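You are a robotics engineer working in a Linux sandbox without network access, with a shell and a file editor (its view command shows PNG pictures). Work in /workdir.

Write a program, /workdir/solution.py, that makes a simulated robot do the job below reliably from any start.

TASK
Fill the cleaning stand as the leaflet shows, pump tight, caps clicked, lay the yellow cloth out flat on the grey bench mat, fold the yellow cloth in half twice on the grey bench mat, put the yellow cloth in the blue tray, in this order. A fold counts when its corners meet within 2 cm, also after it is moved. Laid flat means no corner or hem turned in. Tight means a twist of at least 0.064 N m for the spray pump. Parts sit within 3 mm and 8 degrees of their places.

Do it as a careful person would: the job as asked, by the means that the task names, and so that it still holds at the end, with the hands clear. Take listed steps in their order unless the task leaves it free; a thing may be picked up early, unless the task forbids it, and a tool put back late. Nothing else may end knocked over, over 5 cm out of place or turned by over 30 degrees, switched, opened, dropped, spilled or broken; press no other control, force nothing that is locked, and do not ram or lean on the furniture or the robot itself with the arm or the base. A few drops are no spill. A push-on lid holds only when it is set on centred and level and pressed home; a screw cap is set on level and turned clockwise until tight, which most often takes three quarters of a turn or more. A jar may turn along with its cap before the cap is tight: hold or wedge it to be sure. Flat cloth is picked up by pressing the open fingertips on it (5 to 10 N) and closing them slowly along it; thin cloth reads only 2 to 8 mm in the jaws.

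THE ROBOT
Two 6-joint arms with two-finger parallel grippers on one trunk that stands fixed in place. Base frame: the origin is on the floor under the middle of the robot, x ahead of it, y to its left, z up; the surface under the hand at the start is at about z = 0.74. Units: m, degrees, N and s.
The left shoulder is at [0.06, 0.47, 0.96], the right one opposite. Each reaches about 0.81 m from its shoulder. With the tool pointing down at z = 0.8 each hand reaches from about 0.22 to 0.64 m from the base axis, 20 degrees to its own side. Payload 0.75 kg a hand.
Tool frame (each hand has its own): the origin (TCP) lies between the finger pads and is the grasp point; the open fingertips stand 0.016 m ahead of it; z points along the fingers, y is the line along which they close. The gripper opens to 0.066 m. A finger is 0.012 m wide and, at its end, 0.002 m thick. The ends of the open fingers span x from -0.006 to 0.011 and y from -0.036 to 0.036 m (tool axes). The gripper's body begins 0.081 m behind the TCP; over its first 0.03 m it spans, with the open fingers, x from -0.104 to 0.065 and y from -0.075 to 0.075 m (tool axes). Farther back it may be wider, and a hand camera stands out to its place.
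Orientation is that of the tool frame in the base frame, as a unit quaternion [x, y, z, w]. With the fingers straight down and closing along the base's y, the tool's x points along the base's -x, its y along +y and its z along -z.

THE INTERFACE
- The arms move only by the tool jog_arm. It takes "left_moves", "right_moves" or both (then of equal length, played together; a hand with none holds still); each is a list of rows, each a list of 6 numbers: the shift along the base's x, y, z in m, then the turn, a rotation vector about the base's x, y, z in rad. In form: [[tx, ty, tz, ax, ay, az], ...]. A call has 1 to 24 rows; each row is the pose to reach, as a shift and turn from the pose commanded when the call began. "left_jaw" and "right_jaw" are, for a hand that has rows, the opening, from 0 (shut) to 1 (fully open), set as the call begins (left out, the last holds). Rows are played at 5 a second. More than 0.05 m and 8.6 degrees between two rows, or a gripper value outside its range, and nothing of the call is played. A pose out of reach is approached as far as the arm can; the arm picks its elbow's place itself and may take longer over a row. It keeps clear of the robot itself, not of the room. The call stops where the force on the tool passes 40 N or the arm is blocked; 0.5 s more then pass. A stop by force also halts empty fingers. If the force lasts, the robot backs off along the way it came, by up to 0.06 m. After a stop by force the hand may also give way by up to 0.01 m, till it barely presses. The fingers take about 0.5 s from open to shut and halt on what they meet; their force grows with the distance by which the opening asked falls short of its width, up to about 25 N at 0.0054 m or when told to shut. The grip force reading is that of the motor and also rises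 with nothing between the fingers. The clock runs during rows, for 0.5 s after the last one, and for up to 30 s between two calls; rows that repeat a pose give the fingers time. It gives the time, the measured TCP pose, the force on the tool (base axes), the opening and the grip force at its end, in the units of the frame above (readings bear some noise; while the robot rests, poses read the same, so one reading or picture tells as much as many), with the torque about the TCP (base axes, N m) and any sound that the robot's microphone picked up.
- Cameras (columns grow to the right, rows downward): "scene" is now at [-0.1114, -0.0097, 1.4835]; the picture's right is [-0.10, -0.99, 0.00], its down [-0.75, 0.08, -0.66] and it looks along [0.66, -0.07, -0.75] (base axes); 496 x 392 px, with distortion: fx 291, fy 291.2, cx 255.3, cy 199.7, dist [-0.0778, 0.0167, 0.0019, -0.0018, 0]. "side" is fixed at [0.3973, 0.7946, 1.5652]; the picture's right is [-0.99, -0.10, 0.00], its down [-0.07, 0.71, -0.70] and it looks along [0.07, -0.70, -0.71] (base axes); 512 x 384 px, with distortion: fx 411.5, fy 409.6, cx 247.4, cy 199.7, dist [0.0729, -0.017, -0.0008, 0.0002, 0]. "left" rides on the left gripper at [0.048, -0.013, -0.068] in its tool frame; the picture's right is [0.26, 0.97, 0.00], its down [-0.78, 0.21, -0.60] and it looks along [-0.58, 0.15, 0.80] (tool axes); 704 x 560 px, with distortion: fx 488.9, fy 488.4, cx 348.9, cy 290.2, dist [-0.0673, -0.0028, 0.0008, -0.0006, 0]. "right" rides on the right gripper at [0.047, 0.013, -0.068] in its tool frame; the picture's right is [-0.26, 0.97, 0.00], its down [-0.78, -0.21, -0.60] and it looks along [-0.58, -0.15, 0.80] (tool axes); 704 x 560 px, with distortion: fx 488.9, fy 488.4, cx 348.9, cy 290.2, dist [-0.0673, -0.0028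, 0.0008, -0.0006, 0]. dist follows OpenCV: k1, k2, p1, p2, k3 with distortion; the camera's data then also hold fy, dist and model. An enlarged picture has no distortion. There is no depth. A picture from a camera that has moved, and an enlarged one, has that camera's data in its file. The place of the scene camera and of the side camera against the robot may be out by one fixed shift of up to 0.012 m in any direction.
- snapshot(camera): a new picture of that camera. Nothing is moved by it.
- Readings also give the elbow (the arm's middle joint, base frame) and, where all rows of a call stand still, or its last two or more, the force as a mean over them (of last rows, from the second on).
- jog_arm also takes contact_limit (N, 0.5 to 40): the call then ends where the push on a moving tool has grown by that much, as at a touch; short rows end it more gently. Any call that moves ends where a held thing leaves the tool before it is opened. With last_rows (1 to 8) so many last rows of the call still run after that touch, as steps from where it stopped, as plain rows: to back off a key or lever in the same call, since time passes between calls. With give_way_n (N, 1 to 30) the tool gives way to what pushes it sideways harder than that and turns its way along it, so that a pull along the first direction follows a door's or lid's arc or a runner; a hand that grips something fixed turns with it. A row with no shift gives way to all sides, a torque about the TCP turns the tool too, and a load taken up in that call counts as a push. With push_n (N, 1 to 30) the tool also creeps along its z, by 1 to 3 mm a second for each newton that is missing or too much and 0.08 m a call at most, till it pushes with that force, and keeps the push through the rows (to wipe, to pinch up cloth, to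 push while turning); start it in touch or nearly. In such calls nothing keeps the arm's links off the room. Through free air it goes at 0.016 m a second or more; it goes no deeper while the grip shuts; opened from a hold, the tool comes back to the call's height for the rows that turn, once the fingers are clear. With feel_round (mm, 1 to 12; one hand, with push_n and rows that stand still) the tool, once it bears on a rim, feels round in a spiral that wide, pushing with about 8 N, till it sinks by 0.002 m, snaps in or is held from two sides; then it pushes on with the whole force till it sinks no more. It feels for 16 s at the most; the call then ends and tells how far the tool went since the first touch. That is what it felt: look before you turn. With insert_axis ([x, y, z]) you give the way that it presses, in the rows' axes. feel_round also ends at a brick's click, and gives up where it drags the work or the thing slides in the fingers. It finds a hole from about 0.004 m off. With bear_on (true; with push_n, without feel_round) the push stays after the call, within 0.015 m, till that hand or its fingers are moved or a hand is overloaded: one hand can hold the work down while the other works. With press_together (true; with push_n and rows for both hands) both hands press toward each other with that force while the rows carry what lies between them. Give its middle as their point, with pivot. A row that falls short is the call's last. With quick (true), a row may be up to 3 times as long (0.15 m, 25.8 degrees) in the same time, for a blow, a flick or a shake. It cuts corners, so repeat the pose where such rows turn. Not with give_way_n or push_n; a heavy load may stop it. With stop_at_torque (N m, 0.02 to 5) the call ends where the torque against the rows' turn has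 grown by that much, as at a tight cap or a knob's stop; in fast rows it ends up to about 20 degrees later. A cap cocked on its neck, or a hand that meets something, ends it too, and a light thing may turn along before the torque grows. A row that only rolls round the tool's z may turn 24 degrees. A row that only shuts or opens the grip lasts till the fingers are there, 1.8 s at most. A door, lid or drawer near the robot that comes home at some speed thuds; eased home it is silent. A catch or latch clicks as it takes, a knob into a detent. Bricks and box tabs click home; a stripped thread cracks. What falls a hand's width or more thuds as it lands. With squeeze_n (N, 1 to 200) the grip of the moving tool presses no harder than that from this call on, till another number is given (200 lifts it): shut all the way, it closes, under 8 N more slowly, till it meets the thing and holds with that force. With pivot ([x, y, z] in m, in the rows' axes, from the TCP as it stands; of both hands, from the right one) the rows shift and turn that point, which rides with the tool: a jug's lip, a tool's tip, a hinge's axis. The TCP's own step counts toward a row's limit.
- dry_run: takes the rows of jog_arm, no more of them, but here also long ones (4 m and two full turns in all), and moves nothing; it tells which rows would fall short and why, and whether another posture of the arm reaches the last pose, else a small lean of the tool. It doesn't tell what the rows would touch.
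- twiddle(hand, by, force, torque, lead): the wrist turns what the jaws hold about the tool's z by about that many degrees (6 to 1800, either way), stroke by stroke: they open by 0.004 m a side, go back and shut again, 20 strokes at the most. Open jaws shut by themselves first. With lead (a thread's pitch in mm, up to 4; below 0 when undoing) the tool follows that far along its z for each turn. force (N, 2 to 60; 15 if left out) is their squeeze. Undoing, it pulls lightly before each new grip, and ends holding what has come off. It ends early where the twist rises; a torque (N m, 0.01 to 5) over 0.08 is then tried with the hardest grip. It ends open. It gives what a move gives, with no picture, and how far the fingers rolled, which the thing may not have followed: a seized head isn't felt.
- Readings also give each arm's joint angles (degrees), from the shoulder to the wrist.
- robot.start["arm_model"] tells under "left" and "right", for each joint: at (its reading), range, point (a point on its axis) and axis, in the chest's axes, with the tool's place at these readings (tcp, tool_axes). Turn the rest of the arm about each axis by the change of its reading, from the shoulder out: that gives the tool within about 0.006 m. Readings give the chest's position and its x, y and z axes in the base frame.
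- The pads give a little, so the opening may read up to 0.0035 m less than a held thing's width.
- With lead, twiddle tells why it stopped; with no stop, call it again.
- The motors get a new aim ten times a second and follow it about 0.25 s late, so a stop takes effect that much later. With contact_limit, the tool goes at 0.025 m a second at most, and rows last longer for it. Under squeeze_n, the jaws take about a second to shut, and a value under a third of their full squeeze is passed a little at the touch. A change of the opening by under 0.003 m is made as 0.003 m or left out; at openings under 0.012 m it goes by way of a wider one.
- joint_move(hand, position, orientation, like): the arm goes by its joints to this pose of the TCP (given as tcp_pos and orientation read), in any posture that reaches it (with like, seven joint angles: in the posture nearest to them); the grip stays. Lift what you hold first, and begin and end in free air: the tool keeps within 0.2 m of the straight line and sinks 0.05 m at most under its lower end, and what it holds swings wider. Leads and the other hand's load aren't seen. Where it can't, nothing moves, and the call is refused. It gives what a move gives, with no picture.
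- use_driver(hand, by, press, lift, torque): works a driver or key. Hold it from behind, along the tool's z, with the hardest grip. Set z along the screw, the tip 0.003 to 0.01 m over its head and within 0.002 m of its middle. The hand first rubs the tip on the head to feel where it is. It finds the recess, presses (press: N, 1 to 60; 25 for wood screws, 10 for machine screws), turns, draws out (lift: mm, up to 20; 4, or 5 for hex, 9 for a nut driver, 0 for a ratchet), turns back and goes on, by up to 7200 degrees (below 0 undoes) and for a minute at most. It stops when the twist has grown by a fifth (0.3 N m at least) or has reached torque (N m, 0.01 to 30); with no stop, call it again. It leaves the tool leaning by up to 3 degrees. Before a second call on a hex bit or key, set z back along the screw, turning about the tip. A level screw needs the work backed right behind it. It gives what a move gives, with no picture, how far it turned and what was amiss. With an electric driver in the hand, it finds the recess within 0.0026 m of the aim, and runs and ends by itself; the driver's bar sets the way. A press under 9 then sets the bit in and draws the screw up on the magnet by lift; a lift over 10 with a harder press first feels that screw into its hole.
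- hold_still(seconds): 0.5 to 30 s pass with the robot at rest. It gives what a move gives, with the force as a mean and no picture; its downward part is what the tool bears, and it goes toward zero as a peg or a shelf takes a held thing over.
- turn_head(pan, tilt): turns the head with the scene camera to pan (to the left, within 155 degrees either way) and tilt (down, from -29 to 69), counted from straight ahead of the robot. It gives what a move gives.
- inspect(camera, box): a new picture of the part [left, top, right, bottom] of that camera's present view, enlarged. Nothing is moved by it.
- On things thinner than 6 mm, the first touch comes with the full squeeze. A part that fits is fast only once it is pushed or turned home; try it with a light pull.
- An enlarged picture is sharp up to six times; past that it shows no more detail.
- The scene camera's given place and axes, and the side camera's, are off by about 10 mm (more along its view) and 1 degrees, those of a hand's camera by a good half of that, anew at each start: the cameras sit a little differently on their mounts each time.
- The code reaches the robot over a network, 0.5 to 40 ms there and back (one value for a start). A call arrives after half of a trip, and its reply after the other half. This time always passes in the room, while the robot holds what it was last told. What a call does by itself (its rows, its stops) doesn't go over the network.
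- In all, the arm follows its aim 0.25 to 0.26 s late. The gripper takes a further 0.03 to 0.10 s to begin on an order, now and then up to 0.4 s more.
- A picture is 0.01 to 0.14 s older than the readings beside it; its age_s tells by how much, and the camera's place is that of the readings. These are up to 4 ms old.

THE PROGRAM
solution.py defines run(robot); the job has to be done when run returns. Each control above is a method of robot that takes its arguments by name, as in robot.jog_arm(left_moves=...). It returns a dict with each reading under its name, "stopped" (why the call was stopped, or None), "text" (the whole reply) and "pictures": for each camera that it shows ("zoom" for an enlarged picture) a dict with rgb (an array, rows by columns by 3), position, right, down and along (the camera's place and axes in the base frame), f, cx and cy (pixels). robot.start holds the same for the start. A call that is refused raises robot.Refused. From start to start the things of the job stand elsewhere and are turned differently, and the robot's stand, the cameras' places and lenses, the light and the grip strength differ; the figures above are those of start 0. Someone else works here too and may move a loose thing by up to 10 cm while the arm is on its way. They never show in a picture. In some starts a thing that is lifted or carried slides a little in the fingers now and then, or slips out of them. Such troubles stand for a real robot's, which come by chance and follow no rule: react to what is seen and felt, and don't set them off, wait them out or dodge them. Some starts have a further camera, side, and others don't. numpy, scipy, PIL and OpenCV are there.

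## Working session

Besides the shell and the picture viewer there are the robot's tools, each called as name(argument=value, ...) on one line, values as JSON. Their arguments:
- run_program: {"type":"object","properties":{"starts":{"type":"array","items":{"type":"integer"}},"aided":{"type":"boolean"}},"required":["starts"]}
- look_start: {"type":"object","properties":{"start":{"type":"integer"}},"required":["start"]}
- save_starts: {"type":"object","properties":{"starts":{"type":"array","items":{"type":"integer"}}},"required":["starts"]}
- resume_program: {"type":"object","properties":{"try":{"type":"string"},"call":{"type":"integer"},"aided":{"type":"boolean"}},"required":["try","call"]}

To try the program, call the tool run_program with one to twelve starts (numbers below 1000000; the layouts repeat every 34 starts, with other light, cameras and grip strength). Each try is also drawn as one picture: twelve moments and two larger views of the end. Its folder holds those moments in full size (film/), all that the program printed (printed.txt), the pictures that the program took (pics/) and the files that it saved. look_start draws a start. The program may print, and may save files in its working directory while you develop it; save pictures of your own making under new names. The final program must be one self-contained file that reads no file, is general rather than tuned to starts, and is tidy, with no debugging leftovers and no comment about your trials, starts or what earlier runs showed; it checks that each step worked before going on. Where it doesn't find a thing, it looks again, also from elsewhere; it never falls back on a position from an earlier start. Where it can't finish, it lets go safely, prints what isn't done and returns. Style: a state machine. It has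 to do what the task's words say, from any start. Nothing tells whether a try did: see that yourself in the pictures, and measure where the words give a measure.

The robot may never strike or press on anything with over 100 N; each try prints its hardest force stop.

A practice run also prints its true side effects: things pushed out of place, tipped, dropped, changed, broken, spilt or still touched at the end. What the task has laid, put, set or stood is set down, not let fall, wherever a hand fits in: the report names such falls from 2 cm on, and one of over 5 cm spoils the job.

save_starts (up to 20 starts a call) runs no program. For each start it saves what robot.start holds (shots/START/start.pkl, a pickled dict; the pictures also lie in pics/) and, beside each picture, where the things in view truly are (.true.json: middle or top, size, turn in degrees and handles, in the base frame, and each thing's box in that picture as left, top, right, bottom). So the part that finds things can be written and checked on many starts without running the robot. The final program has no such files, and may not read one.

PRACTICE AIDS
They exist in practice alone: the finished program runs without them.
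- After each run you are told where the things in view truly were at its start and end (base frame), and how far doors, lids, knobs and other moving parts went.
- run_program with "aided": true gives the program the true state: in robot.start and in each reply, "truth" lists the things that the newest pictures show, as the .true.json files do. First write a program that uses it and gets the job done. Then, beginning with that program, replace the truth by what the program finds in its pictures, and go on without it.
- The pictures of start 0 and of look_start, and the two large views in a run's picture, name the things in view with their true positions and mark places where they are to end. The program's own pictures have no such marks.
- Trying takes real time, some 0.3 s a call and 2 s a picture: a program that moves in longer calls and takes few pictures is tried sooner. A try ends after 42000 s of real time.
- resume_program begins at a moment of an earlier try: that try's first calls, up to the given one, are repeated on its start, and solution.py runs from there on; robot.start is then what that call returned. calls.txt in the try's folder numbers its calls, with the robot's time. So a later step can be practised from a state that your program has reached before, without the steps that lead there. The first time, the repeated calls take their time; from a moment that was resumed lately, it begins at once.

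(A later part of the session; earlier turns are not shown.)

```bash
cd /workdir; cat parts/p55_things.py parts/p65_bench.py
```

```text
# ---------------------------------------------------------------- the things of the job

class Rest:
    """A way in which a thing may rest on the table, with the spots of colour that it then shows.

    A spot is (x, y, z, radius, colour) in mm, before the thing is turned to one of its yaws; the
    radius brings the spot round to the side that faces the camera. Blanks are spots just beside
    the thing, which lack its first colour.
    """

    def __init__(self, pose, spots, blanks, yaws=(0,)):
        self.pose, self.spots, self.yaws = pose, spots, np.array(yaws) * DEG
        self.blanks = [(x, y, *spots[0][2:]) for x, y in blanks]


def around(reach):
    return [(reach, 0), (-reach, 0), (0, reach), (0, -reach)]


def standing(shape, bands, foot=0):
    spots = [(0, 0, foot + z, radius, colour) for radius, z, colour in bands]
    return Rest(Pose(UP * foot * MM, np.eye(3)), spots, around(shape.radius / MM + 12))


def in_block(shape, bands):
    return standing(shape, bands, HOLE_FLOOR / MM)


def upside_down(shape, bands):
    return Rest(Pose(UP * shape.height, rot_y(np.pi)), standing(shape, bands).spots, around(shape.radius / MM + 12))


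def lying(shape, bands, pitch=0):
    R = rot_y((90 + pitch) * DEG)
    lowest = (shape.profile[:, 1] * R[2, 2] - shape.profile[:, 0] * np.cos(pitch * DEG)).min()
    pose = Pose([-bands[0][1] * MM, 0, -lowest], R)
    spots = [(*(pose.world(UP * z * MM) / MM), 0, colour) for _, z, colour in bands]
    return Rest(pose, spots, around(shape.radius / MM + 12)[2:], range(0, 360, 10))


def head_down(shape, bands):
    return lying(shape, bands, 4)


class Part:
    """A loose part: its shape, its bands of colour as (radius, height, colour), and its rests, the likeliest first.

    Each grip is (height on the part, distance ahead of the TCP) in mm; only the first serves for mounting it.
    Under its squeeze, a soft part keeps only a share of its width.
    """

    def __init__(self, shape, bands, rests, grips, squeeze, share=1.0):
        self.shape, self.bands, self.squeeze = shape, bands, squeeze
        self.held_shape = Squeezed(shape, share)
        self.rests = [rest(shape, bands) for rest in rests]
        self.grips = np.array(grips) * MM
        self.skin = shape.skin()


class Grip:
    """A hold on a part, with the fingers leaning off its axis; held is the part's pose in the tool's axes."""

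    def __init__(self, name, lean, height, ahead, aside=0.003):
        self.name, self.part, self.height = name, PARTS[name], height
        self.width = 2 * self.part.shape.radius_at(height)
        R = rot_y(np.pi + lean)
        self.held = Pose([aside, 0, ahead] - R[:, 2] * height, R)

    def opening(self, gap):
        return min(self.width + gap, JAW_SPAN)


HOLE_FLOOR = 4 * MM
PARTS = {
    "dust blower": Part(
        Turned([(14.3, 0), (14.8, 1), (14.8, 21.4), (20, 32.4), (22.8, 43.6), (21.8, 55.4), (15.6, 67.4),
                (6.4, 76.5), (5.4, 78.4), (4.7, 86.1), (2.4, 92.2), (1.6, 118)], [(5.4, 78.4)]),
        [(22, 48, "orange"), (14.8, 12, "orange"), (12, 70, "orange"), (4, 86, "dark")],
        (standing, lying), grips=[(46, 7)], squeeze=10, share=0.905),
    "dust brush": Part(
        Turned([(6.7, 0), (6.7, 84.4), (8.3, 99.4), (8, 106.2), (4.2, 110)], [(6.7, 70), (6.7, 84.4)]),
        [(6.7, 40, "red"), (6.7, 60, "red"), (8, 98, "dark")],
        (in_block, lying), grips=[(60, 6)], squeeze=18),
    "green cap": Part(
        Turned([(12.6, 0), (12.6, 15), (11.8, 16)], [(11.8, 16)], 1.5),
        [(0, 15, "green"), (12.6, 7, "green")],
        (standing, lying, upside_down), grips=[(9.5, 11)], squeeze=20),
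    "blue cap": Part(
        Turned([(11, 0), (11, 19.1), (9.5, 21.5)], [(9.5, 21.5)], 1.5),
        [(0, 20, "blue"), (11, 9, "blue")],
        (standing, lying, upside_down), grips=[(12.5, 10)], squeeze=20),
    "spray bottle": Part(
        Turned([(15.8, 0), (16.8, 1), (16.8, 61.2), (16.6, 63.6), (14.4, 68.4), (8.5, 71.8), (8.5, 81.6)],
               [(16.8, 25.4), (16.8, 59.2), (6.2, 81.6)]),
        [(16.8, 34, "navy"), (16.8, 52, "navy"), (13, 69, "white")],
        (standing, lying), grips=[(48, 5)], squeeze=15),
    "spray pump": Part(
        Turned([(1.3, 0), (1.3, 45), (3.6, 48.5), (3.6, 58.5), (11.2, 58.5), (11.2, 70.5), (9, 72), (9, 76),
                (6.6, 76.5), (6.6, 88.5)], spacing=1.5),
        [(11.2, 66, "black"), (11.2, 61, "black"), (6.6, 83, "white")],
        (head_down,), grips=[(64.5, 10), (84, 12.5)], squeeze=20),
    "swab tube": Part(
        Turned([(11.7, 0), (12.2, 0.7), (12.2, 66.8), (10.8, 67.8), (10.8, 75)], [(12.2, 29.2), (12.2, 59)]),
        [(0, 75, "white"), (12.2, 14, "dim")],
        (standing, lying), grips=[(52, 6)], squeeze=15),
}

# Where each part goes, in the leaflet's order: on what, how high on it, and the height of the rim that it passes.
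MOUNTS = {"spray bottle": ("stand", 4, 26.5), "spray pump": ("spray bottle", 20, 81.6),
          "blue cap": ("spray pump", 71, 88.5), "dust brush": ("stand", 4, 26.5), "swab tube": ("stand", 4, 26.5),
          "green cap": ("swab tube", 66.5, 75), "dust blower": ("stand", 4, 26.5)}
HOLES = {"spray bottle": (-62.3, 4.4, 17.5), "dust brush": (-14, 4.4, 7.2),
         "swab tube": (22, 4.4, 12.4), "dust blower": (68.2, 4.4, 15.3)}
UNTURNED = Pose(np.zeros(3), np.eye(3))
FIXTURES = {
    "stand": (Slab((200, 67, 26.5), 5, list(HOLES.values())),
              Rest(UNTURNED, [(x, y, 26, 0, "dark") for x in range(-90, 91, 36) for y in (-20, 0, 25)],
                   [(x, y) for x in (-80, 0, 80) for y in (-70, 45)] + [(x, y) for x in (-114, 114) for y in (-15, 15)],
                   range(-126, -53, 3))),
    "block": (Slab((110, 48, 24), 4),
              Rest(UNTURNED, [(x, y, 22, 0, "wood") for x in (-46, 0, 46) for y in (-16, 16)],
                   [(x, y) for x in (-40, 40) for y in (-50, 50)] + [(-70, 0), (70, 0)], range(-180, 0, 5))),
    "tray": (Tray((210, 210, 22), 14, spacing=6),
             Rest(UNTURNED, [(x, y, 14, 0, "blue") for x in (-88, 0, 88) for y in (-88, 0, 88)],
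                  around(124), range(-45, 45, 5))),
}
POST = Turned([(11, 0), (11, 64)])
LEAFLET, LEAFLET_LEAN = Slab((282, 420, 4), 0, spacing=12), 20 * DEG


def seat_of(name, base):
    """The pose of a part that is mounted on its base."""
    return base.pose * Pose(np.r_[HOLES.get(name, (0, 0))[:2], MOUNTS[name][1]] * MM, np.eye(3))


def entry_of(name):
    """How far a part goes in, from the rim to its seat."""
    return (MOUNTS[name][2] - MOUNTS[name][1]) * MM


def sits_right(name, thing, seat):
    """Whether the part is in its seat; the pump sits loosely till it is screwed on."""
    off, slack = thing.point(entry_of(name)) - seat.world(UP * entry_of(name)), 2 if name == "spray pump" else 1
    return max(length(off[:2]) / 0.004, off[2] / 0.005, angle_between(thing.pose.R[:, 2], UP) / (7 * DEG)) < slack


def wobble(shift, rise, tilt):
    return twists(np.diag([shift, shift, rise]), np.eye(3)[:2] * tilt)


# ---------------------------------------------------------------- the bench

PARKED = {"left": Pose([0.22, 0.56, 1.05], tool_down(0)), "right": Pose([0.24, -0.52, 1.05], tool_down(0))}
# Viewpoints round the stand: x from the stand, y, z and the hand's yaw in degrees.
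VIEWPOINTS = {"left": [(-0.20, 0.46, 0.97, -50), (-0.30, 0.34, 1.03, -80), (-0.26, 0.17, 0.96, -5),
                       (-0.08, 0.10, 0.96, 60), (-0.07, 0.34, 0.99, -55)],
              "right": [(-0.07, -0.12, 0.96, 40), (-0.08, -0.12, 1.08, 120), (-0.07, -0.30, 0.96, 120),
                        (-0.23, -0.30, 1.02, 30), (-0.29, -0.14, 0.98, 70)]}
PLATFORM_EDGE = np.array([0.178, 0.862])  # x and z of the upper front edge of the robot's body
IN_REACH = np.min([length((CELLS - SHOULDER[hand])[..., :2]) for hand in HANDS], 0) < 0.76


class Bench:
    """Where the things on the bench are, and how much room there is between them."""

    def __init__(self, cell):
        self.cell = cell
        self.things = {}
        self.mounted = set()
        self.mat = np.ones(CELLS.shape[:2], bool)
        self.heap = np.zeros(CELLS.shape[:2])

    def survey(self):
        """Look round the stand with all cameras, calibrate them, and find everything."""
        cell = self.cell
        cell.call("turn_head", pan=3, tilt=50)
        wide = cell.view("scene")
        guesses = likely_poses(FIXTURES["stand"][1], [wide], find_mat([wide]), 1)
        if not guesses:
            raise Trouble("the stand is not in sight")
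        stand = guesses[0][1].p + UP * 0.03
        views = [cell.view("scene", stand + [-0.1, 0, 0], 0.27), cell.view("scene", stand + [0.1, -0.04, 0.08], 0.22)]
        views += self.look_round(stand)
        support = cell.calibration.solve(views)
        if any(sum(count >= 12 for view, count in zip(views, support) if view.camera == camera) < least
               for camera, least in (("scene", 1), ("left", 3), ("right", 3))):
            raise Trouble("the cameras do not see enough of the same features")
        wide.pose = cell.calibration.camera_pose("scene", wide.basis)
        for view in views + [wide]:
            cell.hide_arms(view)
        self.mat = find_mat([wide])
        self.things = {"leaflet": find_leaflet(cell.calibration.landmarks, at_height(stand, TABLE), self.mat, wide)}
        views += self.overview()
        for name in list(FIXTURES) + list(PARTS):
            if not self.locate(name, views) and name in ("stand", "tray"):
                raise Trouble(f"the {name} is not in sight")

    def look_round(self, target):
        """Pictures of a place from both hands' cameras, taken from all sides."""
        cell, views = self.cell, []
        for spots in zip(*VIEWPOINTS.values()):
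            cell.move_both({hand: looking_at(hand, [min(target[0], 0.62) + x, y, z], yaw * DEG, target + [0.02, 0, 0.02])
                            for hand, (x, y, z, yaw) in zip(VIEWPOINTS, spots)}, 0.045, dict.fromkeys(HANDS, JAW_SPAN))
            views += [cell.view(hand) for hand in HANDS]
        cell.move_both(PARKED, 0.045)
        return views

    def mat_point(self, ahead, right):
        """The point of the mat that far from its near left corner."""
        cells = CELLS[self.mat]
        return np.array([cells[:, 0].min() + ahead, cells[:, 1].max() - right, TABLE])

    def overview(self):
        """Enlarged pictures of the whole mat; they also tell where the cloth lies."""
        views = [self.cell.view("scene", self.mat_point(0.21, right), 0.2) for right in (0.17, 0.46, 0.72)]
        self.mark_cloth(views)
        return views

    def mark_cloth(self, views):
        cloth = ndimage.binary_opening(votes(views, CELLS, 8, 0, "yellow") > 0.4)
        self.heap = np.minimum(0.006 * cloth + ndimage.distance_transform_edt(cloth) * CELL, 0.055)

    def open_cells(self, but):
        """The cells on and beside the mat on which no other thing is known to stand."""
        allowed = ndimage.binary_dilation(self.mat, iterations=4) & IN_REACH
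        for name, thing in self.things.items():
            if name == "leaflet":
                local = thing.pose.local(CELLS)
                allowed &= (local[..., 2] > 0) | (np.abs(local[..., 1]) > LEAFLET.size[1] / 2)
            elif name != but and {name, but} - {"block", "post", "dust brush"}:
                allowed &= ~ndimage.binary_fill_holes(thing.distance(CELLS + UP * 0.011) < 0.004)
        return allowed

    def others(self, *but):
        return [thing for name, thing in self.things.items() if name not in but]

    def locate(self, name, views):
        """Search the views for a thing, in each way that it may rest; returns whether it was found."""
        shape, *rests = FIXTURES[name] if name in FIXTURES else (PARTS[name].shape, *PARTS[name].rests)
        allowed, matches = self.open_cells(name), []
        for rest in rests:
            colour, edges, thing = search(shape, rest, views, allowed, self.others(name, "post"))
            if colour > 0.2 and edges > 0.33 or name == "tray" and colour > 0.4:
                matches.append((edges * colour ** 0.3, thing))
                if edges > 0.6:
                    break
        if not matches:
            self.things.pop(name, None)
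            return False
        thing = self.things[name] = max(matches, key=lambda match: match[0])[1]
        if name == "dust brush" and "block" in self.things and "post" not in self.things:
            block = self.things["block"].pose.p
            self.things["post"] = Thing(POST, Pose(at_height(2 * block - thing.pose.p, TABLE), np.eye(3)))
        return True

    def find_again(self, name):
        """Search for a thing round its last place; where it is hidden, it counts as unmoved."""
        known = self.things[name]
        if not self.locate(name, [self.cell.view("scene", known.pose.p, 0.25)]):
            self.things[name] = known

    def forget(self, name):
        self.things.pop(name, None)
        self.mounted.discard(name)

    def on_seat(self, name, seat, more_views=()):
        """The part, as the cameras see it on or about its seat, and the share of its edges that show."""
        views = list(more_views) + [self.cell.view("scene", seat.p + UP * 0.04, 0.07)]
        thing, others, axis = Thing(PARTS[name].shape, seat), self.others(name), seat.R[:, 2]
        take_best(thing, views, twists(np.outer(np.arange(-8 if name == "spray pump" else -2, 9) * MM, axis)), others)
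        edges = fit_edges(thing, views, wobble(1 * MM, 1.5 * MM, 2.5 * DEG), others)
        if edges < 0.6:
            other, leans = Thing(thing.shape, seat), np.arange(-24, 25, 4)[:, None] * DEG
            take_best(other, views, grid_of(twists(np.outer(np.arange(0, 26, 3) * MM, axis)), *(
                twists(turns=leans * way, about=axis * entry_of(name)) for way in np.eye(3)[:2])), others, 2 * MM)
            rival = fit_edges(other, views, wobble(2 * MM, 2 * MM, 3 * DEG), others)
            if rival > edges + 0.08:
                thing, edges = other, rival
        return thing, edges

    def seat(self, name):
        return seat_of(name, self.things[MOUNTS[name][0]])

    def is_by_seat(self, name):
        return MOUNTS[name][0] in self.mounted | {"stand"} and length(self.things[name].pose.p - self.seat(name).p) < 0.03

    def locate_on_seat(self, name, views):
        """Look whether a part is on its seat, be it ever so badly."""
        if MOUNTS[name][0] not in self.mounted | {"stand"}:
            return False
        thing, edges = self.on_seat(name, self.seat(name))
        note("  on seat", name, edges, colour_share(name, thing, views, self.others()))
        if edges < 0.58 or (colour_share(name, thing, views, self.others()) or 0) < 0.25:
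            return False
        self.things[name] = thing
        if sits_right(name, thing, self.seat(name)):
            self.mounted.add(name)
        return True

    def refresh_fixtures(self, views):
        """Search for the stand and the block where they no longer show; what they bear goes along with them."""
        for name, riders in (("stand", self.mounted), ("block", {"post"})):
            known = self.things.get(name)
            if known and fit_edges(Thing(known.shape, known.pose), views, table_freedom(known, 2 * MM), self.others(name)) < 0.4:
                riders = {rider: self.things.pop(rider) for rider in riders & self.things.keys()}
                self.locate(name, views)
                move = self.things.setdefault(name, known).pose * known.pose.inverse()
                note("  fixture", name, known.pose.offset_to(self.things[name].pose) * 1e3)
                self.things.update({rider: Thing(thing.shape, move * thing.pose) for rider, thing in riders.items()})

    def refresh(self, more_views=()):
        """Check that the things are where they were, and search for those that are not."""
        views = self.overview() + list(more_views)
        self.refresh_fixtures(views)
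        for name in [name for name in PARTS if name in self.things and name not in self.mounted]:
            thing, others = Thing(PARTS[name].shape, self.things[name].pose), self.others(name)
            share = colour_share(name, thing, views, others)
            if share is not None and share < 0.3 and fit_edges(thing, views, table_freedom(thing, 2 * MM), others) < 0.45:
                del self.things[name]
        for name in PARTS:
            if name not in self.things and not self.locate_on_seat(name, views):
                self.locate(name, views)

    def room(self, points, ignore=()):
        """How far each of the points keeps from the things and the robot's body."""
        heap = cell_values(self.heap, points) * ("cloth" not in ignore)
        room = np.where(heap > 0, np.maximum(points[:, 2] - TABLE - heap, 0.004), 1.0)
        room = np.minimum(room, length(np.maximum(points[:, ::2] - PLATFORM_EDGE, 0)))
        for name, thing in self.things.items():
            if name not in ignore:
                room = np.minimum(room, thing.distance(points))
        return room

    def arm_room(self, hand, pose, width, ignore=()):
        """How far the arm keeps from everything; the fingers may come nearer than the rest, and reach the table."""
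        points = arm_skin(hand, pose, width)
        fingers, rest = points[:len(FINGER_SKIN)], points[len(FINGER_SKIN):]
        rest = rest[(rest[:, 2] < TABLE + 0.18) | (self.things["leaflet"].distance(rest) < 0.05)]
        room = min(self.room(fingers, ignore).min(), 3 * (fingers[:, 2].min() - TABLE) + 0.008)
        return min(room, self.room(rest, ignore).min() - 0.006, rest[:, 2].min() - TABLE - 0.01) if len(rest) else room
```

```bash
cd /workdir; cat dev/e9.py dev/e_probe.py dev/e_common.py dev/mk.py dev/ed.py; cat dev/mock.py | head -150
```

```text
exec(open('/workdir/dev/e_common.py').read())
exec(open('/workdir/dev/e_probe.py').read())
def exp(robot):
    global JOB
    JOB=Job(robot); JOB.run()
def cloth_truth(tag):
    t=TAP.truth.get('yellow cloth')
    if not t: return
    C=np.array(t['own_corners']); D=length(C[:,None]-C[None])
    note('  TRUE',tag,'open',t['lies_open'],'top',t['top_z'],(C*1e3).ravel().round().astype(int),'d01 12 23 30 02 13',(D[[0,1,2,3,0,1],[1,2,3,0,2,3]]*1e3).round().astype(int))
def probe(tag,name=None):
    c,b=JOB.cell,JOB.bench
    if tag=='survey':
        v=c.calibration.values; pickle.dump(v,open('cal.pkl','wb')); save(b)
        note('  found',[(n[-6:],((t.point(t.shape.height/2)-TAP.truth[n]['centre'])*1e3).round(1).tolist()) for n,t in b.things.items() if n in TAP.truth and n in PARTS],'missing',set(PARTS)-set(b.things))
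    elif tag=='twist':
        T=TAP.last['left_wrist_torque']; a=c.arms['left']; lag=(a.aim-a.q)[5]/DEG
        c.view('scene',b.things['spray bottle'].point(0.06),0.07); p,bo=TAP.truth.get('spray pump'),TAP.truth.get('spray bottle')
        if p and bo: note('  TRUE twist Tz',T[2],'lag %.2f'%lag,'pump',p['yaw'],'bottle',bo['yaw'],'rel',(p['yaw']-bo['yaw']+180)%360-180,'z',p['centre'][2],bo['centre'][2],'tilt',p['tilt'],bo['tilt'])
    elif tag=='mounted':
        save(b)
        if TAP.truth: note('  TRUE',name,tru(name),tru(MOUNTS[name][0]))
    elif tag=='judge':
        save(b); cloth_truth(tag)
    elif tag=='ends':
        t=TAP.truth.get('yellow cloth')
        if t: C=np.array(t['own_corners']); note('  TRUE ends',[None if f is None else ((f-C[length((C-f)[:,:2]).argmin()])*1e3).round().astype(int).tolist() for f in name],(C*1e3).ravel().round().astype(int))
    elif TAP.truth:
        tips=[a.pose.p for h,a in c.arms.items() if h in JOB.folder.holding]
        pts=np.array(tips+[np.array(p) for p in TAP.truth['yellow cloth']['own_corners']]+[at_height(p,TABLE) for p in tips])
        c.view('scene',pts,0.05); cloth_truth(tag)
import os
S=int(os.getcwd().split('start')[-1])
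def rep(c,h,tag='',goal=None):
    a=c.arms[h]; m=(goal or a.pose).offset_to(a.pose)
    note(tag,'p',a.pose.p*1e3,'err',m[:3]*1e3,m[3:]/DEG,'lag',(a.aim-a.q)/DEG,'F',TAP.last.get(h+'_contact_force'),'T',TAP.last.get(h+'_wrist_torque'),'w',a.width)
def begin(robot):
    c=Cell(robot); b=Bench(c)
    for h in HANDS: c.anchor(h,PARKED[h])
    b.survey(); v=c.calibration.values
    note('cal',v[:6]/DEG,v[6:9]/MM,v[12:18]/DEG,v[18:21]/MM,v[24:27]/MM,v[27:]/DEG)
    pickle.dump(v,open('cal.pkl','wb')); save(b)
    for n,t in b.things.items():
        if n in robot.truth and n in PARTS: note('found',n,(t.point(t.shape.height/2)-robot.truth[n]['centre'])*1e3)
    note('missing',set(PARTS)-set(b.things))
    return c,b
def save(b):
    os.makedirs('state',exist_ok=True)
    pickle.dump(dict(things={n:(t.pose.p,t.pose.R) for n,t in b.things.items()},mounted=b.mounted,mat=b.mat,heap=b.heap,cal=b.cell.calibration.values),open('state/%04d.pkl'%TAP.n,'wb'))
def shape_of(n): return PARTS[n].shape if n in PARTS else FIXTURES[n][0] if n in FIXTURES else POST if n=='post' else LEAFLET
def restore(b,f):
    d=pickle.load(open(f,'rb')); b.things={n:Thing(shape_of(n),Pose(*v)) for n,v in d['things'].items()}; b.mounted=d['mounted']; b.mat=d['mat']; b.heap=d['heap']
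    if b.cell: b.cell.calibration.values[:]=d['cal']
def tru(n):
    t=TAP.truth.get(n); return t and (t['centre'],t['tilt'],t['yaw'],t['foot_top_z'])
"""mk.py exp.py -> solution.py = parts + experiment (which defines exp(robot))"""
import sys,build
src=build.source().replace('def run(robot)','def run_job(robot)')
src+='\n\nimport sys,traceback,pickle,time\nsys.path.insert(0,"/workdir/dev")\nfrom harness import Tap\ncv2.setNumThreads(1)\n'+open(sys.argv[1]).read()+'''
def run(robot):
    global note,TAP
    TAP=Tap(robot); note=TAP.note
    try: exp(TAP)
    except Exception: note(traceback.format_exc())
    TAP.end()
'''
open('/workdir/solution.py','w').write(src); compile(src,'solution.py','exec')
def sub(f,a,b):
    f='/workdir/parts/'+[x for x in __import__('os').listdir('/workdir/parts') if x.startswith(f)][0]
    s=open(f).read(); assert s.count(a)==1,(f,s.count(a),a); open(f,'w').write(s.replace(a,b))
def cut(f,a,z,b):
    """replace from a up to (not including) z"""
    f='/workdir/parts/'+[x for x in __import__('os').listdir('/workdir/parts') if x.startswith(f)][0]
    s=open(f).read(); assert s.count(a)==1,(f,s.count(a),a); i=s.index(a); j=s.index(z,i+1) if z else len(s); open(f,'w').write(s[:i]+b+s[j:])
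"""kinematic mock robot with a drawn cloth, to catch slips of the pen in the cloth code"""
from t_plan import *
import sys
class Mock:
    class Refused(Exception): pass
    def __init__(s):
        L=read_log('/workdir/runs/013_start1'); s.pics={c:dict(p) for c,p in L[0][1]['pics'].items()}
        s.pics['scene']=[dict(e['pics']['scene']) for n,e in L if n=='snapshot' and 'scene' in e['pics']][0]
        s.size={'scene':(496,392),'left':(704,560),'right':(704,560)}
        s.cmd=dict(PARKED); s.w=dict.fromkeys(HANDS,0.066); s.poly=None; s.t=0; s.n=0; s.truth={}; s.cal=Calibration()
        s.start=s.reply(); s.start['pictures']={c:s.pic(c) for c in s.size}
    def q(s,h):
        q=inverse(h,s.cmd[h]); return q+Arm.give(type('A',(),{'hand':h}),q)[0]
    def reply(s,**k):
        r=dict(stopped=None,text='',pictures={},t=s.t); s.n+=1
        for h in HANDS:
            q=s.q(h); P=forward(h,q); sd=-1 if h=='left' else 1
            r.update({h+'_tcp_pos':P.p,h+'_orientation':Rotation.from_matrix(P.R).as_quat(),h+'_grip_width':s.w[h],h+'_contact_force':[0,0,0],h+'_wrist_torque':[0,0,0],
              h+'_joint angles':np.array([sd*q[0],q[1]-ELBOW_CRANK,0,q[2]+ELBOW_CRANK,sd*q[3],q[4],sd*q[5]])/DEG})
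        r.update(k); return r
    def pic(s,c,box=None):
        p=dict(s.pics[c]); W,H=s.size[c]
        if box:
            k=W/(box[2]-box[0]); p.update(f=p['f']*k,fy=p['f']*k,cx=(p['cx']-box[0])*k,cy=(p['cy']-box[1])*k,dist=np.zeros(5))
        p['rgb']=np.full((H,W,3),128,np.uint8); bs=given_pose(p) if c=='scene' else s.q(c); v=View(p,c,bs,s.cal.camera_pose(c,bs))
        if s.poly is not None:
            pts=np.concatenate([np.linspace(a,b,40) for a,b in zip(s.poly,np.roll(s.poly,-1,0))]); pts=pts[v.pose.local(pts)[:,2]>0.02]
            if len(pts)>2: cv2.fillPoly(p['rgb'],[np.rint(np.clip(v.project(pts),-3000,3000)).astype(np.int32)],(220,190,60))
        return p
    def snapshot(s,camera): return s.reply(pictures={camera:s.pic(camera)})
    def inspect(s,camera,box): return s.reply(pictures={'zoom':s.pic(camera,box)})
    def joint_move(s,hand,position,orientation,like): s.cmd[hand]=Pose(position,Rotation.from_quat(orientation).as_matrix()); s.t+=2; return s.reply()
    def jog_arm(s,**k):
        for h in HANDS:
            if h+'_moves' in k:
                M=np.array(k[h+'_moves']); P=s.cmd[h]; n=len(M); assert n<=24
                ps=[P]+[Pose(P.p+m[:3],turn(m[3:])@P.R) for m in M]
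                for a,b in zip(ps,ps[1:]): d=a.offset_to(b); assert length(d[:3])<0.05 and length(d[3:])<8.6*DEG
                s.cmd[h]=ps[-1]
                if h+'_jaw' in k: s.w[h]=max(0.004,k[h+'_jaw']*0.066)
        s.t+=n/5+0.5; return s.reply()
if __name__=='__main__':
    np.set_printoptions(precision=1,suppress=True,linewidth=200)
    s=int(sys.argv[1]); M=Mock(); J=Job(M); b,tr=layout(s)
    for n in MOUNTS: b.things[n].pose=seat_of(n,b.things[MOUNTS[n][0]])
    J.bench.things,J.bench.mat=b.things,b.mat; F=J.folder; pl=F.work_place()+UP*0.004; X,Y=AHEAD,LEFT
    sol.note=lambda *a:print('%.0f'%M.t,*a) if len(sys.argv)>2 or a[0][:7] in('  SHAPE','  ACTIO','  FOLD','STATE','Trouble') else 0
    def rect(x0,x1,y0,y1): M.poly=np.array([pl+X*x0+Y*y1,pl+X*x0+Y*y0,pl+X*x1+Y*y0,pl+X*x1+Y*y1])
    def probe(tag,*a):
        if tag=='taken' and J.folds_made==1: M.poly=F.strip_places()[0]+UP*0.006
        if tag=='folded' and J.folds_made==2: q=M.poly; M.poly=np.array([(q[0]+q[3])/2,(q[1]+q[2])/2,q[2],q[3]])-X*0.06
        if tag=='laid': rect(0,.297,-.148,.148)
        if tag=='stack down': M.poly=M.poly-M.poly.mean(0)+tr+UP*0.02
    sol.probe=probe; rect(0.05,0.2,-.14,.14)
    st=J.judge_cloth; k=0
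    while st and k<12: print(st.__name__,'%.0f'%M.t,M.n,'cpu %.1f'%time.process_time()); st=st(); k+=1
```

```bash
cd /workdir/dev; cat t_land.py; python3 t_land.py 015 1 | cut -c1-260 | head -70
```

```text
"""landing geometry of folds: t_land.py RUN"""
import sys,re,glob
from dv import *
def events(d):
    L=open(d+'/notes.txt').read().replace('\n ',' ').split('\n'); out=[]; cur=None
    for l in L:
        m=re.match(r'\[(\d+) ',l)
        if not m: continue
        n=int(m.group(1))
        if ' FOLD ' in l: cur=dict(layers=int(l.split('FOLD')[1].split()[0]),start=n,ends=[])
        elif cur is not None:
            if 'TRUE taken' in l: cur['taken']=n
            if ' pinched' in l: cur['pinched']=n
            if 'TRUE ends' in l: cur['ends'].append(l)
            if 'TRUE folded' in l: cur['folded']=n
            if 'TRUE judge' in l:
                if 'folded' in cur: cur['judge']=n; out.append(cur)
                cur=None
    return out
def C(R,n): return np.array(R.T[n]['yellow cloth']['own_corners'])
np.set_printoptions(precision=0,suppress=True,linewidth=200)
if __name__=='__main__':
  for d in sorted(glob.glob(f'/workdir/runs/{sys.argv[1]}_start*')):
    ev=events(d)
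    if not ev: continue
    R=Run(d.split('/')[-1])
    for e in ev:
        if len(sys.argv)>2 and e['layers']!=int(sys.argv[2]): continue
        c0,ct,cf,cj=[C(R,e[k]) for k in('start','taken','folded','judge')]
        tips={h:R.tool(e['folded'],h)*TIP for h in HANDS}; tt={h:R.tool(e['taken'],h)*TIP for h in HANDS}; tp={h:R.tool(e['pinched'],h)*TIP for h in HANDS}
        if e['layers']==1:
            held=[int(length((c0-tp[h].p)[:,:2]).argmin()) for h in HANDS]; rest=[i for i in range(4) if i not in held]
            ly=[rest[int(length(c0[rest]-c0[i]).argmin())] for i in held]
            along=unit(at_height(cf[ly[1]]-cf[ly[0]],0)); way=np.cross(along,UP); F=np.array([along,way,UP])
            a0=unit(at_height(c0[held[1]]-c0[held[0]],0)); F0=np.array([a0,np.cross(UP,a0),UP])
            print(d[-8:],'skew %.0f'%(bearing(along)/DEG),'hem',round(length(c0[held[0]]-c0[held[1]])*1e3),round(length(c0[ly[0]]-c0[ly[1]])*1e3))
            for h,i,j in zip(HANDS,held,ly):
                z=F@tips[h].R[:,2]; z0=F0@tp[h].R[:,2]
                print('  ',h[0],'pinch tip-c',F0@(tp[h].p-c0[i])*1e3,'lean0 %.0f'%(np.arctan2(z0[0],-z0[2])/DEG),'taken c-tip',F0@(ct[i]-tt[h].p)*1e3,'| lean %.0f %.0f'%(np.arctan2(z[0],-z[2])/DEG,np.arctan2(z[1],-z[2])/DEG),'tip-ly',F@(tips[h].p-cf[j])*1e3,'c-ly',F@(cf[i]-cf[j])*1e3,'after',F@(cj[i]-cj[j])*1e3,'ly moved',(F@(cj[j]-cf[j]))[:2]*1e3)
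        else:
            o=np.argsort(length((c0-tp['right'].p)[:,:2])); O,I=sorted(o[:2],key=lambda i:c0[i,2]); B,T=sorted(o[2:],key=lambda i:c0[i,2])
            way=unit(at_height(c0[B]+c0[T]-c0[O]-c0[I],0)); F=np.array([way,np.cross(way,UP),UP])
            f=lambda v:(F@v)[:2]*1e3
            D=length((cj[:,None]-cj[None])[...,:2])
            print(d[-8:],'I-O0',f(c0[I]-c0[O]),'T-B0',f(c0[T]-c0[B]),'pinch tip-I',f(tp['right'].p-c0[I]),'tip-B',F@(tips['right'].p-cf[B])*1e3,'after(-B): T',f(cj[T]-cj[B]),'I',f(cj[I]-cj[B]),'O',f(cj[O]-cj[B]),'B moved',f(cj[B]-cf[B]),'max',round(D.max()*1e3))
_start34 skew 3 hem 293 297
   l pinch tip-c [13. 22.  1.] lean0 0 taken c-tip [-12.  -6.   2.] | lean 13 22 tip-ly [ 24. -42.  12.] c-ly [  6. -38.  10.] after [ 1. -1.  6.] ly moved [-2. -2.]
   r pinch tip-c [-20.  23.  -0.] lean0 -0 taken c-tip [18. -9.  2.] | lean 9 -11 tip-ly [ -9. -37.  10.] c-ly [ -2. -30.  14.] after [ 0. -4.  6.] ly moved [-1.  3.]
_start37 skew 1 hem 295 296
   l pinch tip-c [15. 12. -2.] lean0 -0 taken c-tip [-14.   1.   3.] | lean 18 15 tip-ly [ 15. -37.   7.] c-ly [  6. -36.   6.] after [-5. -3.  5.] ly moved [-2.  1.]
   r pinch tip-c [-18.  12.  -2.] lean0 -0 taken c-tip [16.  1.  3.] | lean -2 -6 tip-ly [-20. -34.  12.] c-ly [ -2. -30.  16.] after [-6.  3.  4.] ly moved [-1. -0.]
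_start39 skew -5 hem 293 291
   l pinch tip-c [16. 14.  1.] lean0 0 taken c-tip [-14.   2.   2.] | lean 18 11 tip-ly [ 14. -39.  13.] c-ly [  5. -38.   9.] after [1. 2. 6.] ly moved [-1. -3.]
   r pinch tip-c [-14.  14.  -0.] lean0 -0 taken c-tip [12.  2.  1.] | lean -6 -5 tip-ly [-15. -32.   9.] c-ly [  2. -31.   7.] after [ 3. -5.  7.] ly moved [-1.  4.]
_start44 skew -1 hem 294 297
   l pinch tip-c [22. 17. -3.] lean0 1 taken c-tip [-17.  -3.  14.] | lean 24 27 tip-ly [ 21. -42.   3.] c-ly [  0. -49.  15.] after [  2. -10.   3.] ly moved [1. 1.]
   r pinch tip-c [-13.  15. -10.] lean0 -0 taken c-tip [ 6. -1. 26.] | lean -8 -2 tip-ly [-13. -42.  19.] c-ly [ -4. -41.  41.] after [ -6. -14.  10.] ly moved [0. 0.]
_start48 skew 3 hem 287 297
   l pinch tip-c [26. 17. -2.] lean0 26 taken c-tip [-18.  -1.  22.] | lean 18 16 tip-ly [ 19. -44.  16.] c-ly [  8. -53.  38.] after [-4. -9. 13.] ly moved [1. 4.]
   r pinch tip-c [-11.  15.  -5.] lean0 20 taken c-tip [-1. -1. 22.] | lean -5 -5 tip-ly [-11. -26.  13.] c-ly [ -3. -27.  34.] after [-7. -0.  8.] ly moved [ 0. -1.]
_start56 skew -1 hem 291 295
   l pinch tip-c [16. 20. -5.] lean0 -0 taken c-tip [ 2. -5. 28.] | lean 26 31 tip-ly [ 24. -33.   8.] c-ly [ 13. -48.  33.] after [11. -1. 12.] ly moved [-1.  6.]
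   r pinch tip-c [-19.  20.   1.] lean0 -0 taken c-tip [16. -6.  2.] | lean -9 -11 tip-ly [-11. -37.  10.] c-ly [ -1. -32.   9.] after [ 2. -8.  6.] ly moved [0. 0.]
_start59 skew -11 hem 294 296
   l pinch tip-c [16. 12. -3.] lean0 10 taken c-tip [-7.  3. 24.] | lean 24 32 tip-ly [ 10. -35.  10.] c-ly [  4. -48.  31.] after [ 3. -3. 13.] ly moved [-1. -3.]
   r pinch tip-c [-15.  12.  -4.] lean0 4 taken c-tip [ 5.  3. 33.] | lean -12 0 tip-ly [-22. -36.  12.] c-ly [ -4. -36.  43.] after [-4. -0.  6.] ly moved [ 1. -0.]
_start65 skew -9 hem 289 296
   l pinch tip-c [17. 15. -0.] lean0 0 taken c-tip [-14.  -0.   3.] | lean 18 10 tip-ly [ 14. -34.   8.] c-ly [  3. -33.   7.] after [-11. -12.   3.] ly moved [-3.  5.]
   r pinch tip-c [-12.  15.  -6.] lean0 -0 taken c-tip [ 9. -0. 18.] | lean -9 -2 tip-ly [-17. -33.  11.] c-ly [ -5. -34.  29.] after [-12.   3.   8.] ly moved [-3.  6.]
```

```bash
cd /workdir/dev; cat dv.py harness.py; cat ../parts/p20_body.py ../parts/p10_kin.py
```

```text
"""offline helpers: views from a run's log"""
import build,pickle,cv2,numpy as np
from harness import read_log
from mont import mont
sol=build.load(); globals().update({k:v for k,v in sol.__dict__.items() if not k.startswith('__')})
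class Run:
    def __init__(s,name,cal=None):
        s.dir='/workdir/runs/'+name; s.L=read_log(s.dir); s.cal=Calibration(); s.cal.values=pickle.load(open(cal or s.dir+'/cal.pkl','rb'))
        s.q=[]; q={}; s.T=[]; T={}; s.w=[]; w={}
        for n,e in s.L:
            for h in HANDS:
                if h+'_tcp_pos' in e: q[h]=read_joints(h,e); w[h]=e[h+'_grip_width']
            for t in e.get('truth',[]): T[t['name']]=t
            s.q.append(dict(q)); s.T.append(dict(T)); s.w.append(dict(w))
    def tool(s,n,h): return forward(h,s.q[n][h]+s.cal.offsets(h))
    def view(s,n):
        e=s.L[n][1]; cam=e['args']['camera']; p=dict(list(e['pics'].values())[0]); p['rgb']=np.ascontiguousarray(cv2.imread(s.dir+'/img/%04d.png'%n)[...,::-1])
        bs=given_pose(p) if cam=='scene' else s.q[n][cam]; return View(p,cam,bs,s.cal.camera_pose(cam,bs))
    def shots(s): return [n for n,(name,e) in enumerate(s.L) if name in('snapshot','inspect')]
def draw(im,v,pts,col=(0,0,255),closed=False,k=1):
    cv2.polylines(im,[np.rint(((v.project(np.asarray(pts))+0.5)*k-0.5)*16).astype(np.int32)],closed,col,1,cv2.LINE_AA,4)
def bgr(v,k=1,g=1):
    im=np.ascontiguousarray((255*(v.rgb[...,::-1]/255)**g).astype(np.uint8)); return im if k==1 else cv2.resize(im,None,fx=k,fy=k,interpolation=cv2.INTER_CUBIC)
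def masked(R,n):
    v=R.view(n); P=[]
    for h in HANDS:
        p=arm_pieces(h,R.q[n][h]+R.cal.offsets(h),R.w[n][h]); P+=p[:6] if h==v.camera else p
    hide_pieces(v,P); return v
def dots(im,v,th,col=(0,0,255),k=1,others=()):
    for p in (v.project(th.edges(v,others)[0])+0.5)*k-0.5: cv2.circle(im,tuple(np.rint(p*16).astype(int)),10,col,-1,cv2.LINE_AA,4)

def shape_of(n): return PARTS[n].shape if n in PARTS else FIXTURES[n][0] if n in FIXTURES else POST if n=='post' else LEAFLET
def restored(f):
    b=Bench(None); d=pickle.load(open(f,'rb')); b.things={n:Thing(shape_of(n),Pose(*v)) for n,v in d['things'].items()}; b.mounted=d['mounted']; b.mat=d['mat']; b.heap=d['heap']; return b
"""Dev wrapper: logs calls and notes; used as solution.py's helper."""
import pickle,time,re,os,sys,traceback
import numpy as np
np.set_printoptions(precision=2,suppress=True,linewidth=220)
class Tap:
    def __init__(s,robot):
        s.r=robot; s.Refused=robot.Refused; s.start=robot.start; s.n=0; s.t=0; s.f=open('log.pkl','wb'); s.txt=open('notes.txt','w'); s.truth={}; s.t0=time.time(); s.npic=0; s.tag=''
        s.keep('start',{},robot.start)
    def keep(s,name,k,r):
        for t in r.get('truth',[]): s.truth[t['name']]=t
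        s.t=r.get('t',s.t); s.last=r
        e={a:b for a,b in r.items() if a!='pictures'}; e['pics']={c:{a:b for a,b in p.items() if a!='rgb'} for c,p in r['pictures'].items()}; e['n']=s.n; e['args']=k
        if name!='start':
            import cv2
            for c,p in r['pictures'].items():
                os.makedirs('img',exist_ok=True); cv2.imwrite('img/%04d.png'%s.n,p['rgb'][...,::-1],[cv2.IMWRITE_PNG_COMPRESSION,1])
        pickle.dump((name,e),s.f); s.f.flush()
        extra=[l for l in r.get('text','').split('\n') if not re.match(r"(t:|left[_ ]|right[_ ]|chest |head pan|taken|[\d.]+ times|truth)",l) and l.strip()]
        if name!='start' and (extra or r.get('stopped')): s.note('  <',name,r.get('stopped') or '','|',' / '.join(extra)[:300])
    def __getattr__(s,name):
        def f(**k):
            try: r=getattr(s.r,name)(**k)
            except s.Refused as e: s.note('  < REFUSED',name,e); raise
            s.n+=1; s.keep(name,k,r); return r
        return f
    def note(s,*w): print('[%d %.0fs]'%(s.n,s.t),*w,file=s.txt,flush=True)
    def end(s): s.note('END wall %.0f cpu %.0f'%(time.time()-s.t0,time.process_time()))
def read_log(run):
    f=open(run+'/log.pkl','rb'); L=[]
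    while True:
        try: L.append(pickle.load(f))
        except Exception: return L
# ---------------------------------------------------------------- the gripper's bulk

FINGER_SECTIONS = np.array([[16.3, -2, 9, 2], [-10, -11.5, 13, 14.5], [-45, -24, 19, 26], [-77, -22, 18, 22]]) * MM
GRIPPER_BOXES = np.array([[[-28, 28], [-75, 75], [-108, -77]], [[-108, -28], [-22, 22], [-135, -98]],
                          [[28, 66], [-27, 27], [-92, -67]], [[-38, 38], [-38, 38], [-228, -108]]]) * MM
FINGERTIP = np.array([0.0035, 0.0, 0.016])


def finger_pieces(width):
    """Both fingers as lists of eight corners, in the tool's axes."""
    return [np.array([[x, side * (width / 2 + y), z] for z, *xs, thick in FINGER_SECTIONS[k:k + 2]
                      for x in xs for y in (0, thick)]) for k in range(3) for side in (-1, 1)]


def body_pieces():
    return [np.array(list(itertools.product(*box))) for box in GRIPPER_BOXES]


def skin(corners, spacing):
    """Points all over the surface of a piece with eight corners."""
    cube = corners.reshape(2, 2, 2, 3)
    shares = [np.linspace(0, 1, int(length(np.diff(cube, axis=k)).max() / spacing) + 2) for k in range(3)]
    grid = np.stack(np.meshgrid(*shares, indexing="ij"), -1).reshape(-1, 3)
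    grid = grid[((grid == 0) | (grid == 1)).any(1)]
    weights = np.stack([1 - grid, grid], -1)
    return np.einsum("ni,nj,nk,ijkc->nc", weights[:, 0], weights[:, 1], weights[:, 2], cube)


BODY_SKIN = np.concatenate([skin(piece, 0.02) for piece in body_pieces()])
FINGER_SKIN = np.concatenate([skin(piece, 0.007 + 0.002 * k) for k, piece in enumerate(finger_pieces(0.002))])


def finger_skin(width):
    return FINGER_SKIN + np.outer(np.sign(FINGER_SKIN[:, 1]), [0, width / 2 - 0.001, 0])


def link_piece(start, end, radius):
    first, second = across(unit(end - start))
    return np.array([p + radius * (a * first + b * second) for p in (start, end) for a in (-1, 1) for b in (-1, 1)])


FOREARM_SKIN = skin(link_piece(np.zeros(3), UP * FOREARM, 0.034), 0.05)


def arm_pieces(hand, q, width):
    """The fingers, the gripper's body, the forearm and the upper arm, in base axes."""
    elbow, wrist, tool, _ = chain(hand, q)
    return ([tool.world(piece) for piece in finger_pieces(width) + body_pieces()]
            + [link_piece(elbow, wrist, 0.036), link_piece(SHOULDER[hand], elbow, 0.05)])


def arm_skin(hand, pose, width):
    """Points on the fingers, then on the gripper's body and the forearm, with the tool at this pose."""
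    elbow, wrist, _, _ = chain(hand, inverse(hand, pose))
    return np.r_[pose.world(np.r_[finger_skin(width), BODY_SKIN]), Pose(wrist, frame_along(elbow - wrist)).world(FOREARM_SKIN)]


def hide_pieces(view, pieces):
    """Mark the pixels that these convex pieces cover."""
    cover = np.zeros(view.hidden.shape, np.uint8)
    for piece in pieces:
        local = view.pose.local(skin(piece, 0.03))
        local = local[unit(local)[:, 2] > 0.25]
        if len(local) > 2:
            cv2.fillConvexPoly(cover, cv2.convexHull(np.rint(view.project(view.pose.world(local))).astype(np.int32)), 1)
    view.hidden = cv2.dilate(cover, np.ones((5, 5), np.uint8)) > 0


def within_reach(hand, pose, bend=16 * DEG):
    """Whether the joints can take the tool there, with some room to their limits."""
    q = inverse(hand, pose)
    return (q[1] < 79 * DEG and bend < q[2] < 136 * DEG and abs(q[3]) < 150 * DEG
            and 10 * DEG < q[4] < 120 * DEG and abs(q[5]) < 166 * DEG)


def fingertip_drop(R, width):
    """How far the fingertips reach below the TCP."""
    return -(np.concatenate(finger_pieces(width)[:2]) @ R[2]).min()


# ---------------------------------------------------------------- the arms' build

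SHOULDER = {"left": np.array([0.06, 0.47, 0.96]), "right": np.array([0.06, -0.47, 0.96])}
UPPER_ARM, FOREARM, WRIST_TO_TCP = 0.30585, 0.3, 0.2
ELBOW_CRANK = 11.23 * DEG
JAW_SPAN = 0.066
CAMERA_MOUNT = {
    "left": Pose([0.0476, -0.0126, -0.0685], turn(np.array([-31.15, -23.96, 72.43]) * DEG)),
    "right": Pose([0.0476, 0.0126, -0.0683], turn(np.array([-25.63, -33.39, 100.81]) * DEG)),
}


def chain(hand, q):
    """The elbow, the wrist, the tool's pose and the joints' axes at the joint angles q."""
    waist = rot_z(q[0])
    upper = waist @ rot_y(q[1])
    fore = upper @ rot_y(q[2])
    rolled = fore @ rot_z(q[3])
    tool = rolled @ rot_y(q[4]) @ rot_z(q[5])
    elbow = SHOULDER[hand] + upper[:, 2] * UPPER_ARM
    wrist = elbow + fore[:, 2] * FOREARM
    axes = np.array([UP, waist[:, 1], waist[:, 1], fore[:, 2], rolled[:, 1], tool[:, 2]])
    return elbow, wrist, Pose(wrist + tool[:, 2] * WRIST_TO_TCP, tool), axes


def forward(hand, q):
    return chain(hand, q)[2]


def jacobian(hand, q):
    elbow, wrist, tool, axes = chain(hand, q)
    pivots = np.array([SHOULDER[hand], SHOULDER[hand], elbow, wrist, wrist, wrist])
    return np.r_[np.cross(axes, tool.p - pivots).T, axes.T]


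def inverse(hand, pose):
    """Joint angles for a tool pose, elbow up; the arm is straight where it falls short."""
    to_wrist = pose.p - pose.R[:, 2] * WRIST_TO_TCP - SHOULDER[hand]
    cosine = (to_wrist @ to_wrist - UPPER_ARM ** 2 - FOREARM ** 2) / (2 * UPPER_ARM * FOREARM)
    elbow = np.arccos(min(1.0, max(-1.0, cosine)))
    waist = bearing(to_wrist)
    shoulder = (np.arctan2(np.hypot(*to_wrist[:2]), to_wrist[2])
                - np.arctan2(FOREARM * np.sin(elbow), UPPER_ARM + FOREARM * np.cos(elbow)))
    m = (rot_z(waist) @ rot_y(shoulder + elbow)).T @ pose.R
    return np.array([waist, shoulder, elbow, np.arctan2(m[1, 2], m[0, 2]),
                     np.arccos(min(1.0, max(-1.0, m[2, 2]))), np.arctan2(m[2, 1], -m[2, 0])])


def readings_of(hand, q):
    """The joint angles as the robot counts them."""
    side = -1 if hand == "left" else 1
    return np.array([side * q[0], q[1] - ELBOW_CRANK, 0, q[2] + ELBOW_CRANK, side * q[3], q[4], side * q[5]]) / DEG


def read_joints(hand, reply):
    """The motors' angles, from the joint readings and the tool pose reading together."""
    a = np.array(reply[hand + "_joint angles"]) * DEG
    side = -1 if hand == "left" else 1
    q = np.array([side * a[0], a[1] + ELBOW_CRANK, a[3] - ELBOW_CRANK, side * a[4], a[5], side * a[6]])
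    read = Pose(reply[hand + "_tcp_pos"], Rotation.from_quat(reply[hand + "_orientation"]).as_matrix())
    weights = np.repeat([1 / (0.25 * MM), 1 / (0.06 * DEG)], 3)
    rows = np.r_[jacobian(hand, q) * weights[:, None], np.eye(6) / (0.03 * DEG)]
    misses = np.r_[forward(hand, q).offset_to(read) * weights, np.zeros(6)]
    return q + np.linalg.lstsq(rows, misses, rcond=None)[0]
```

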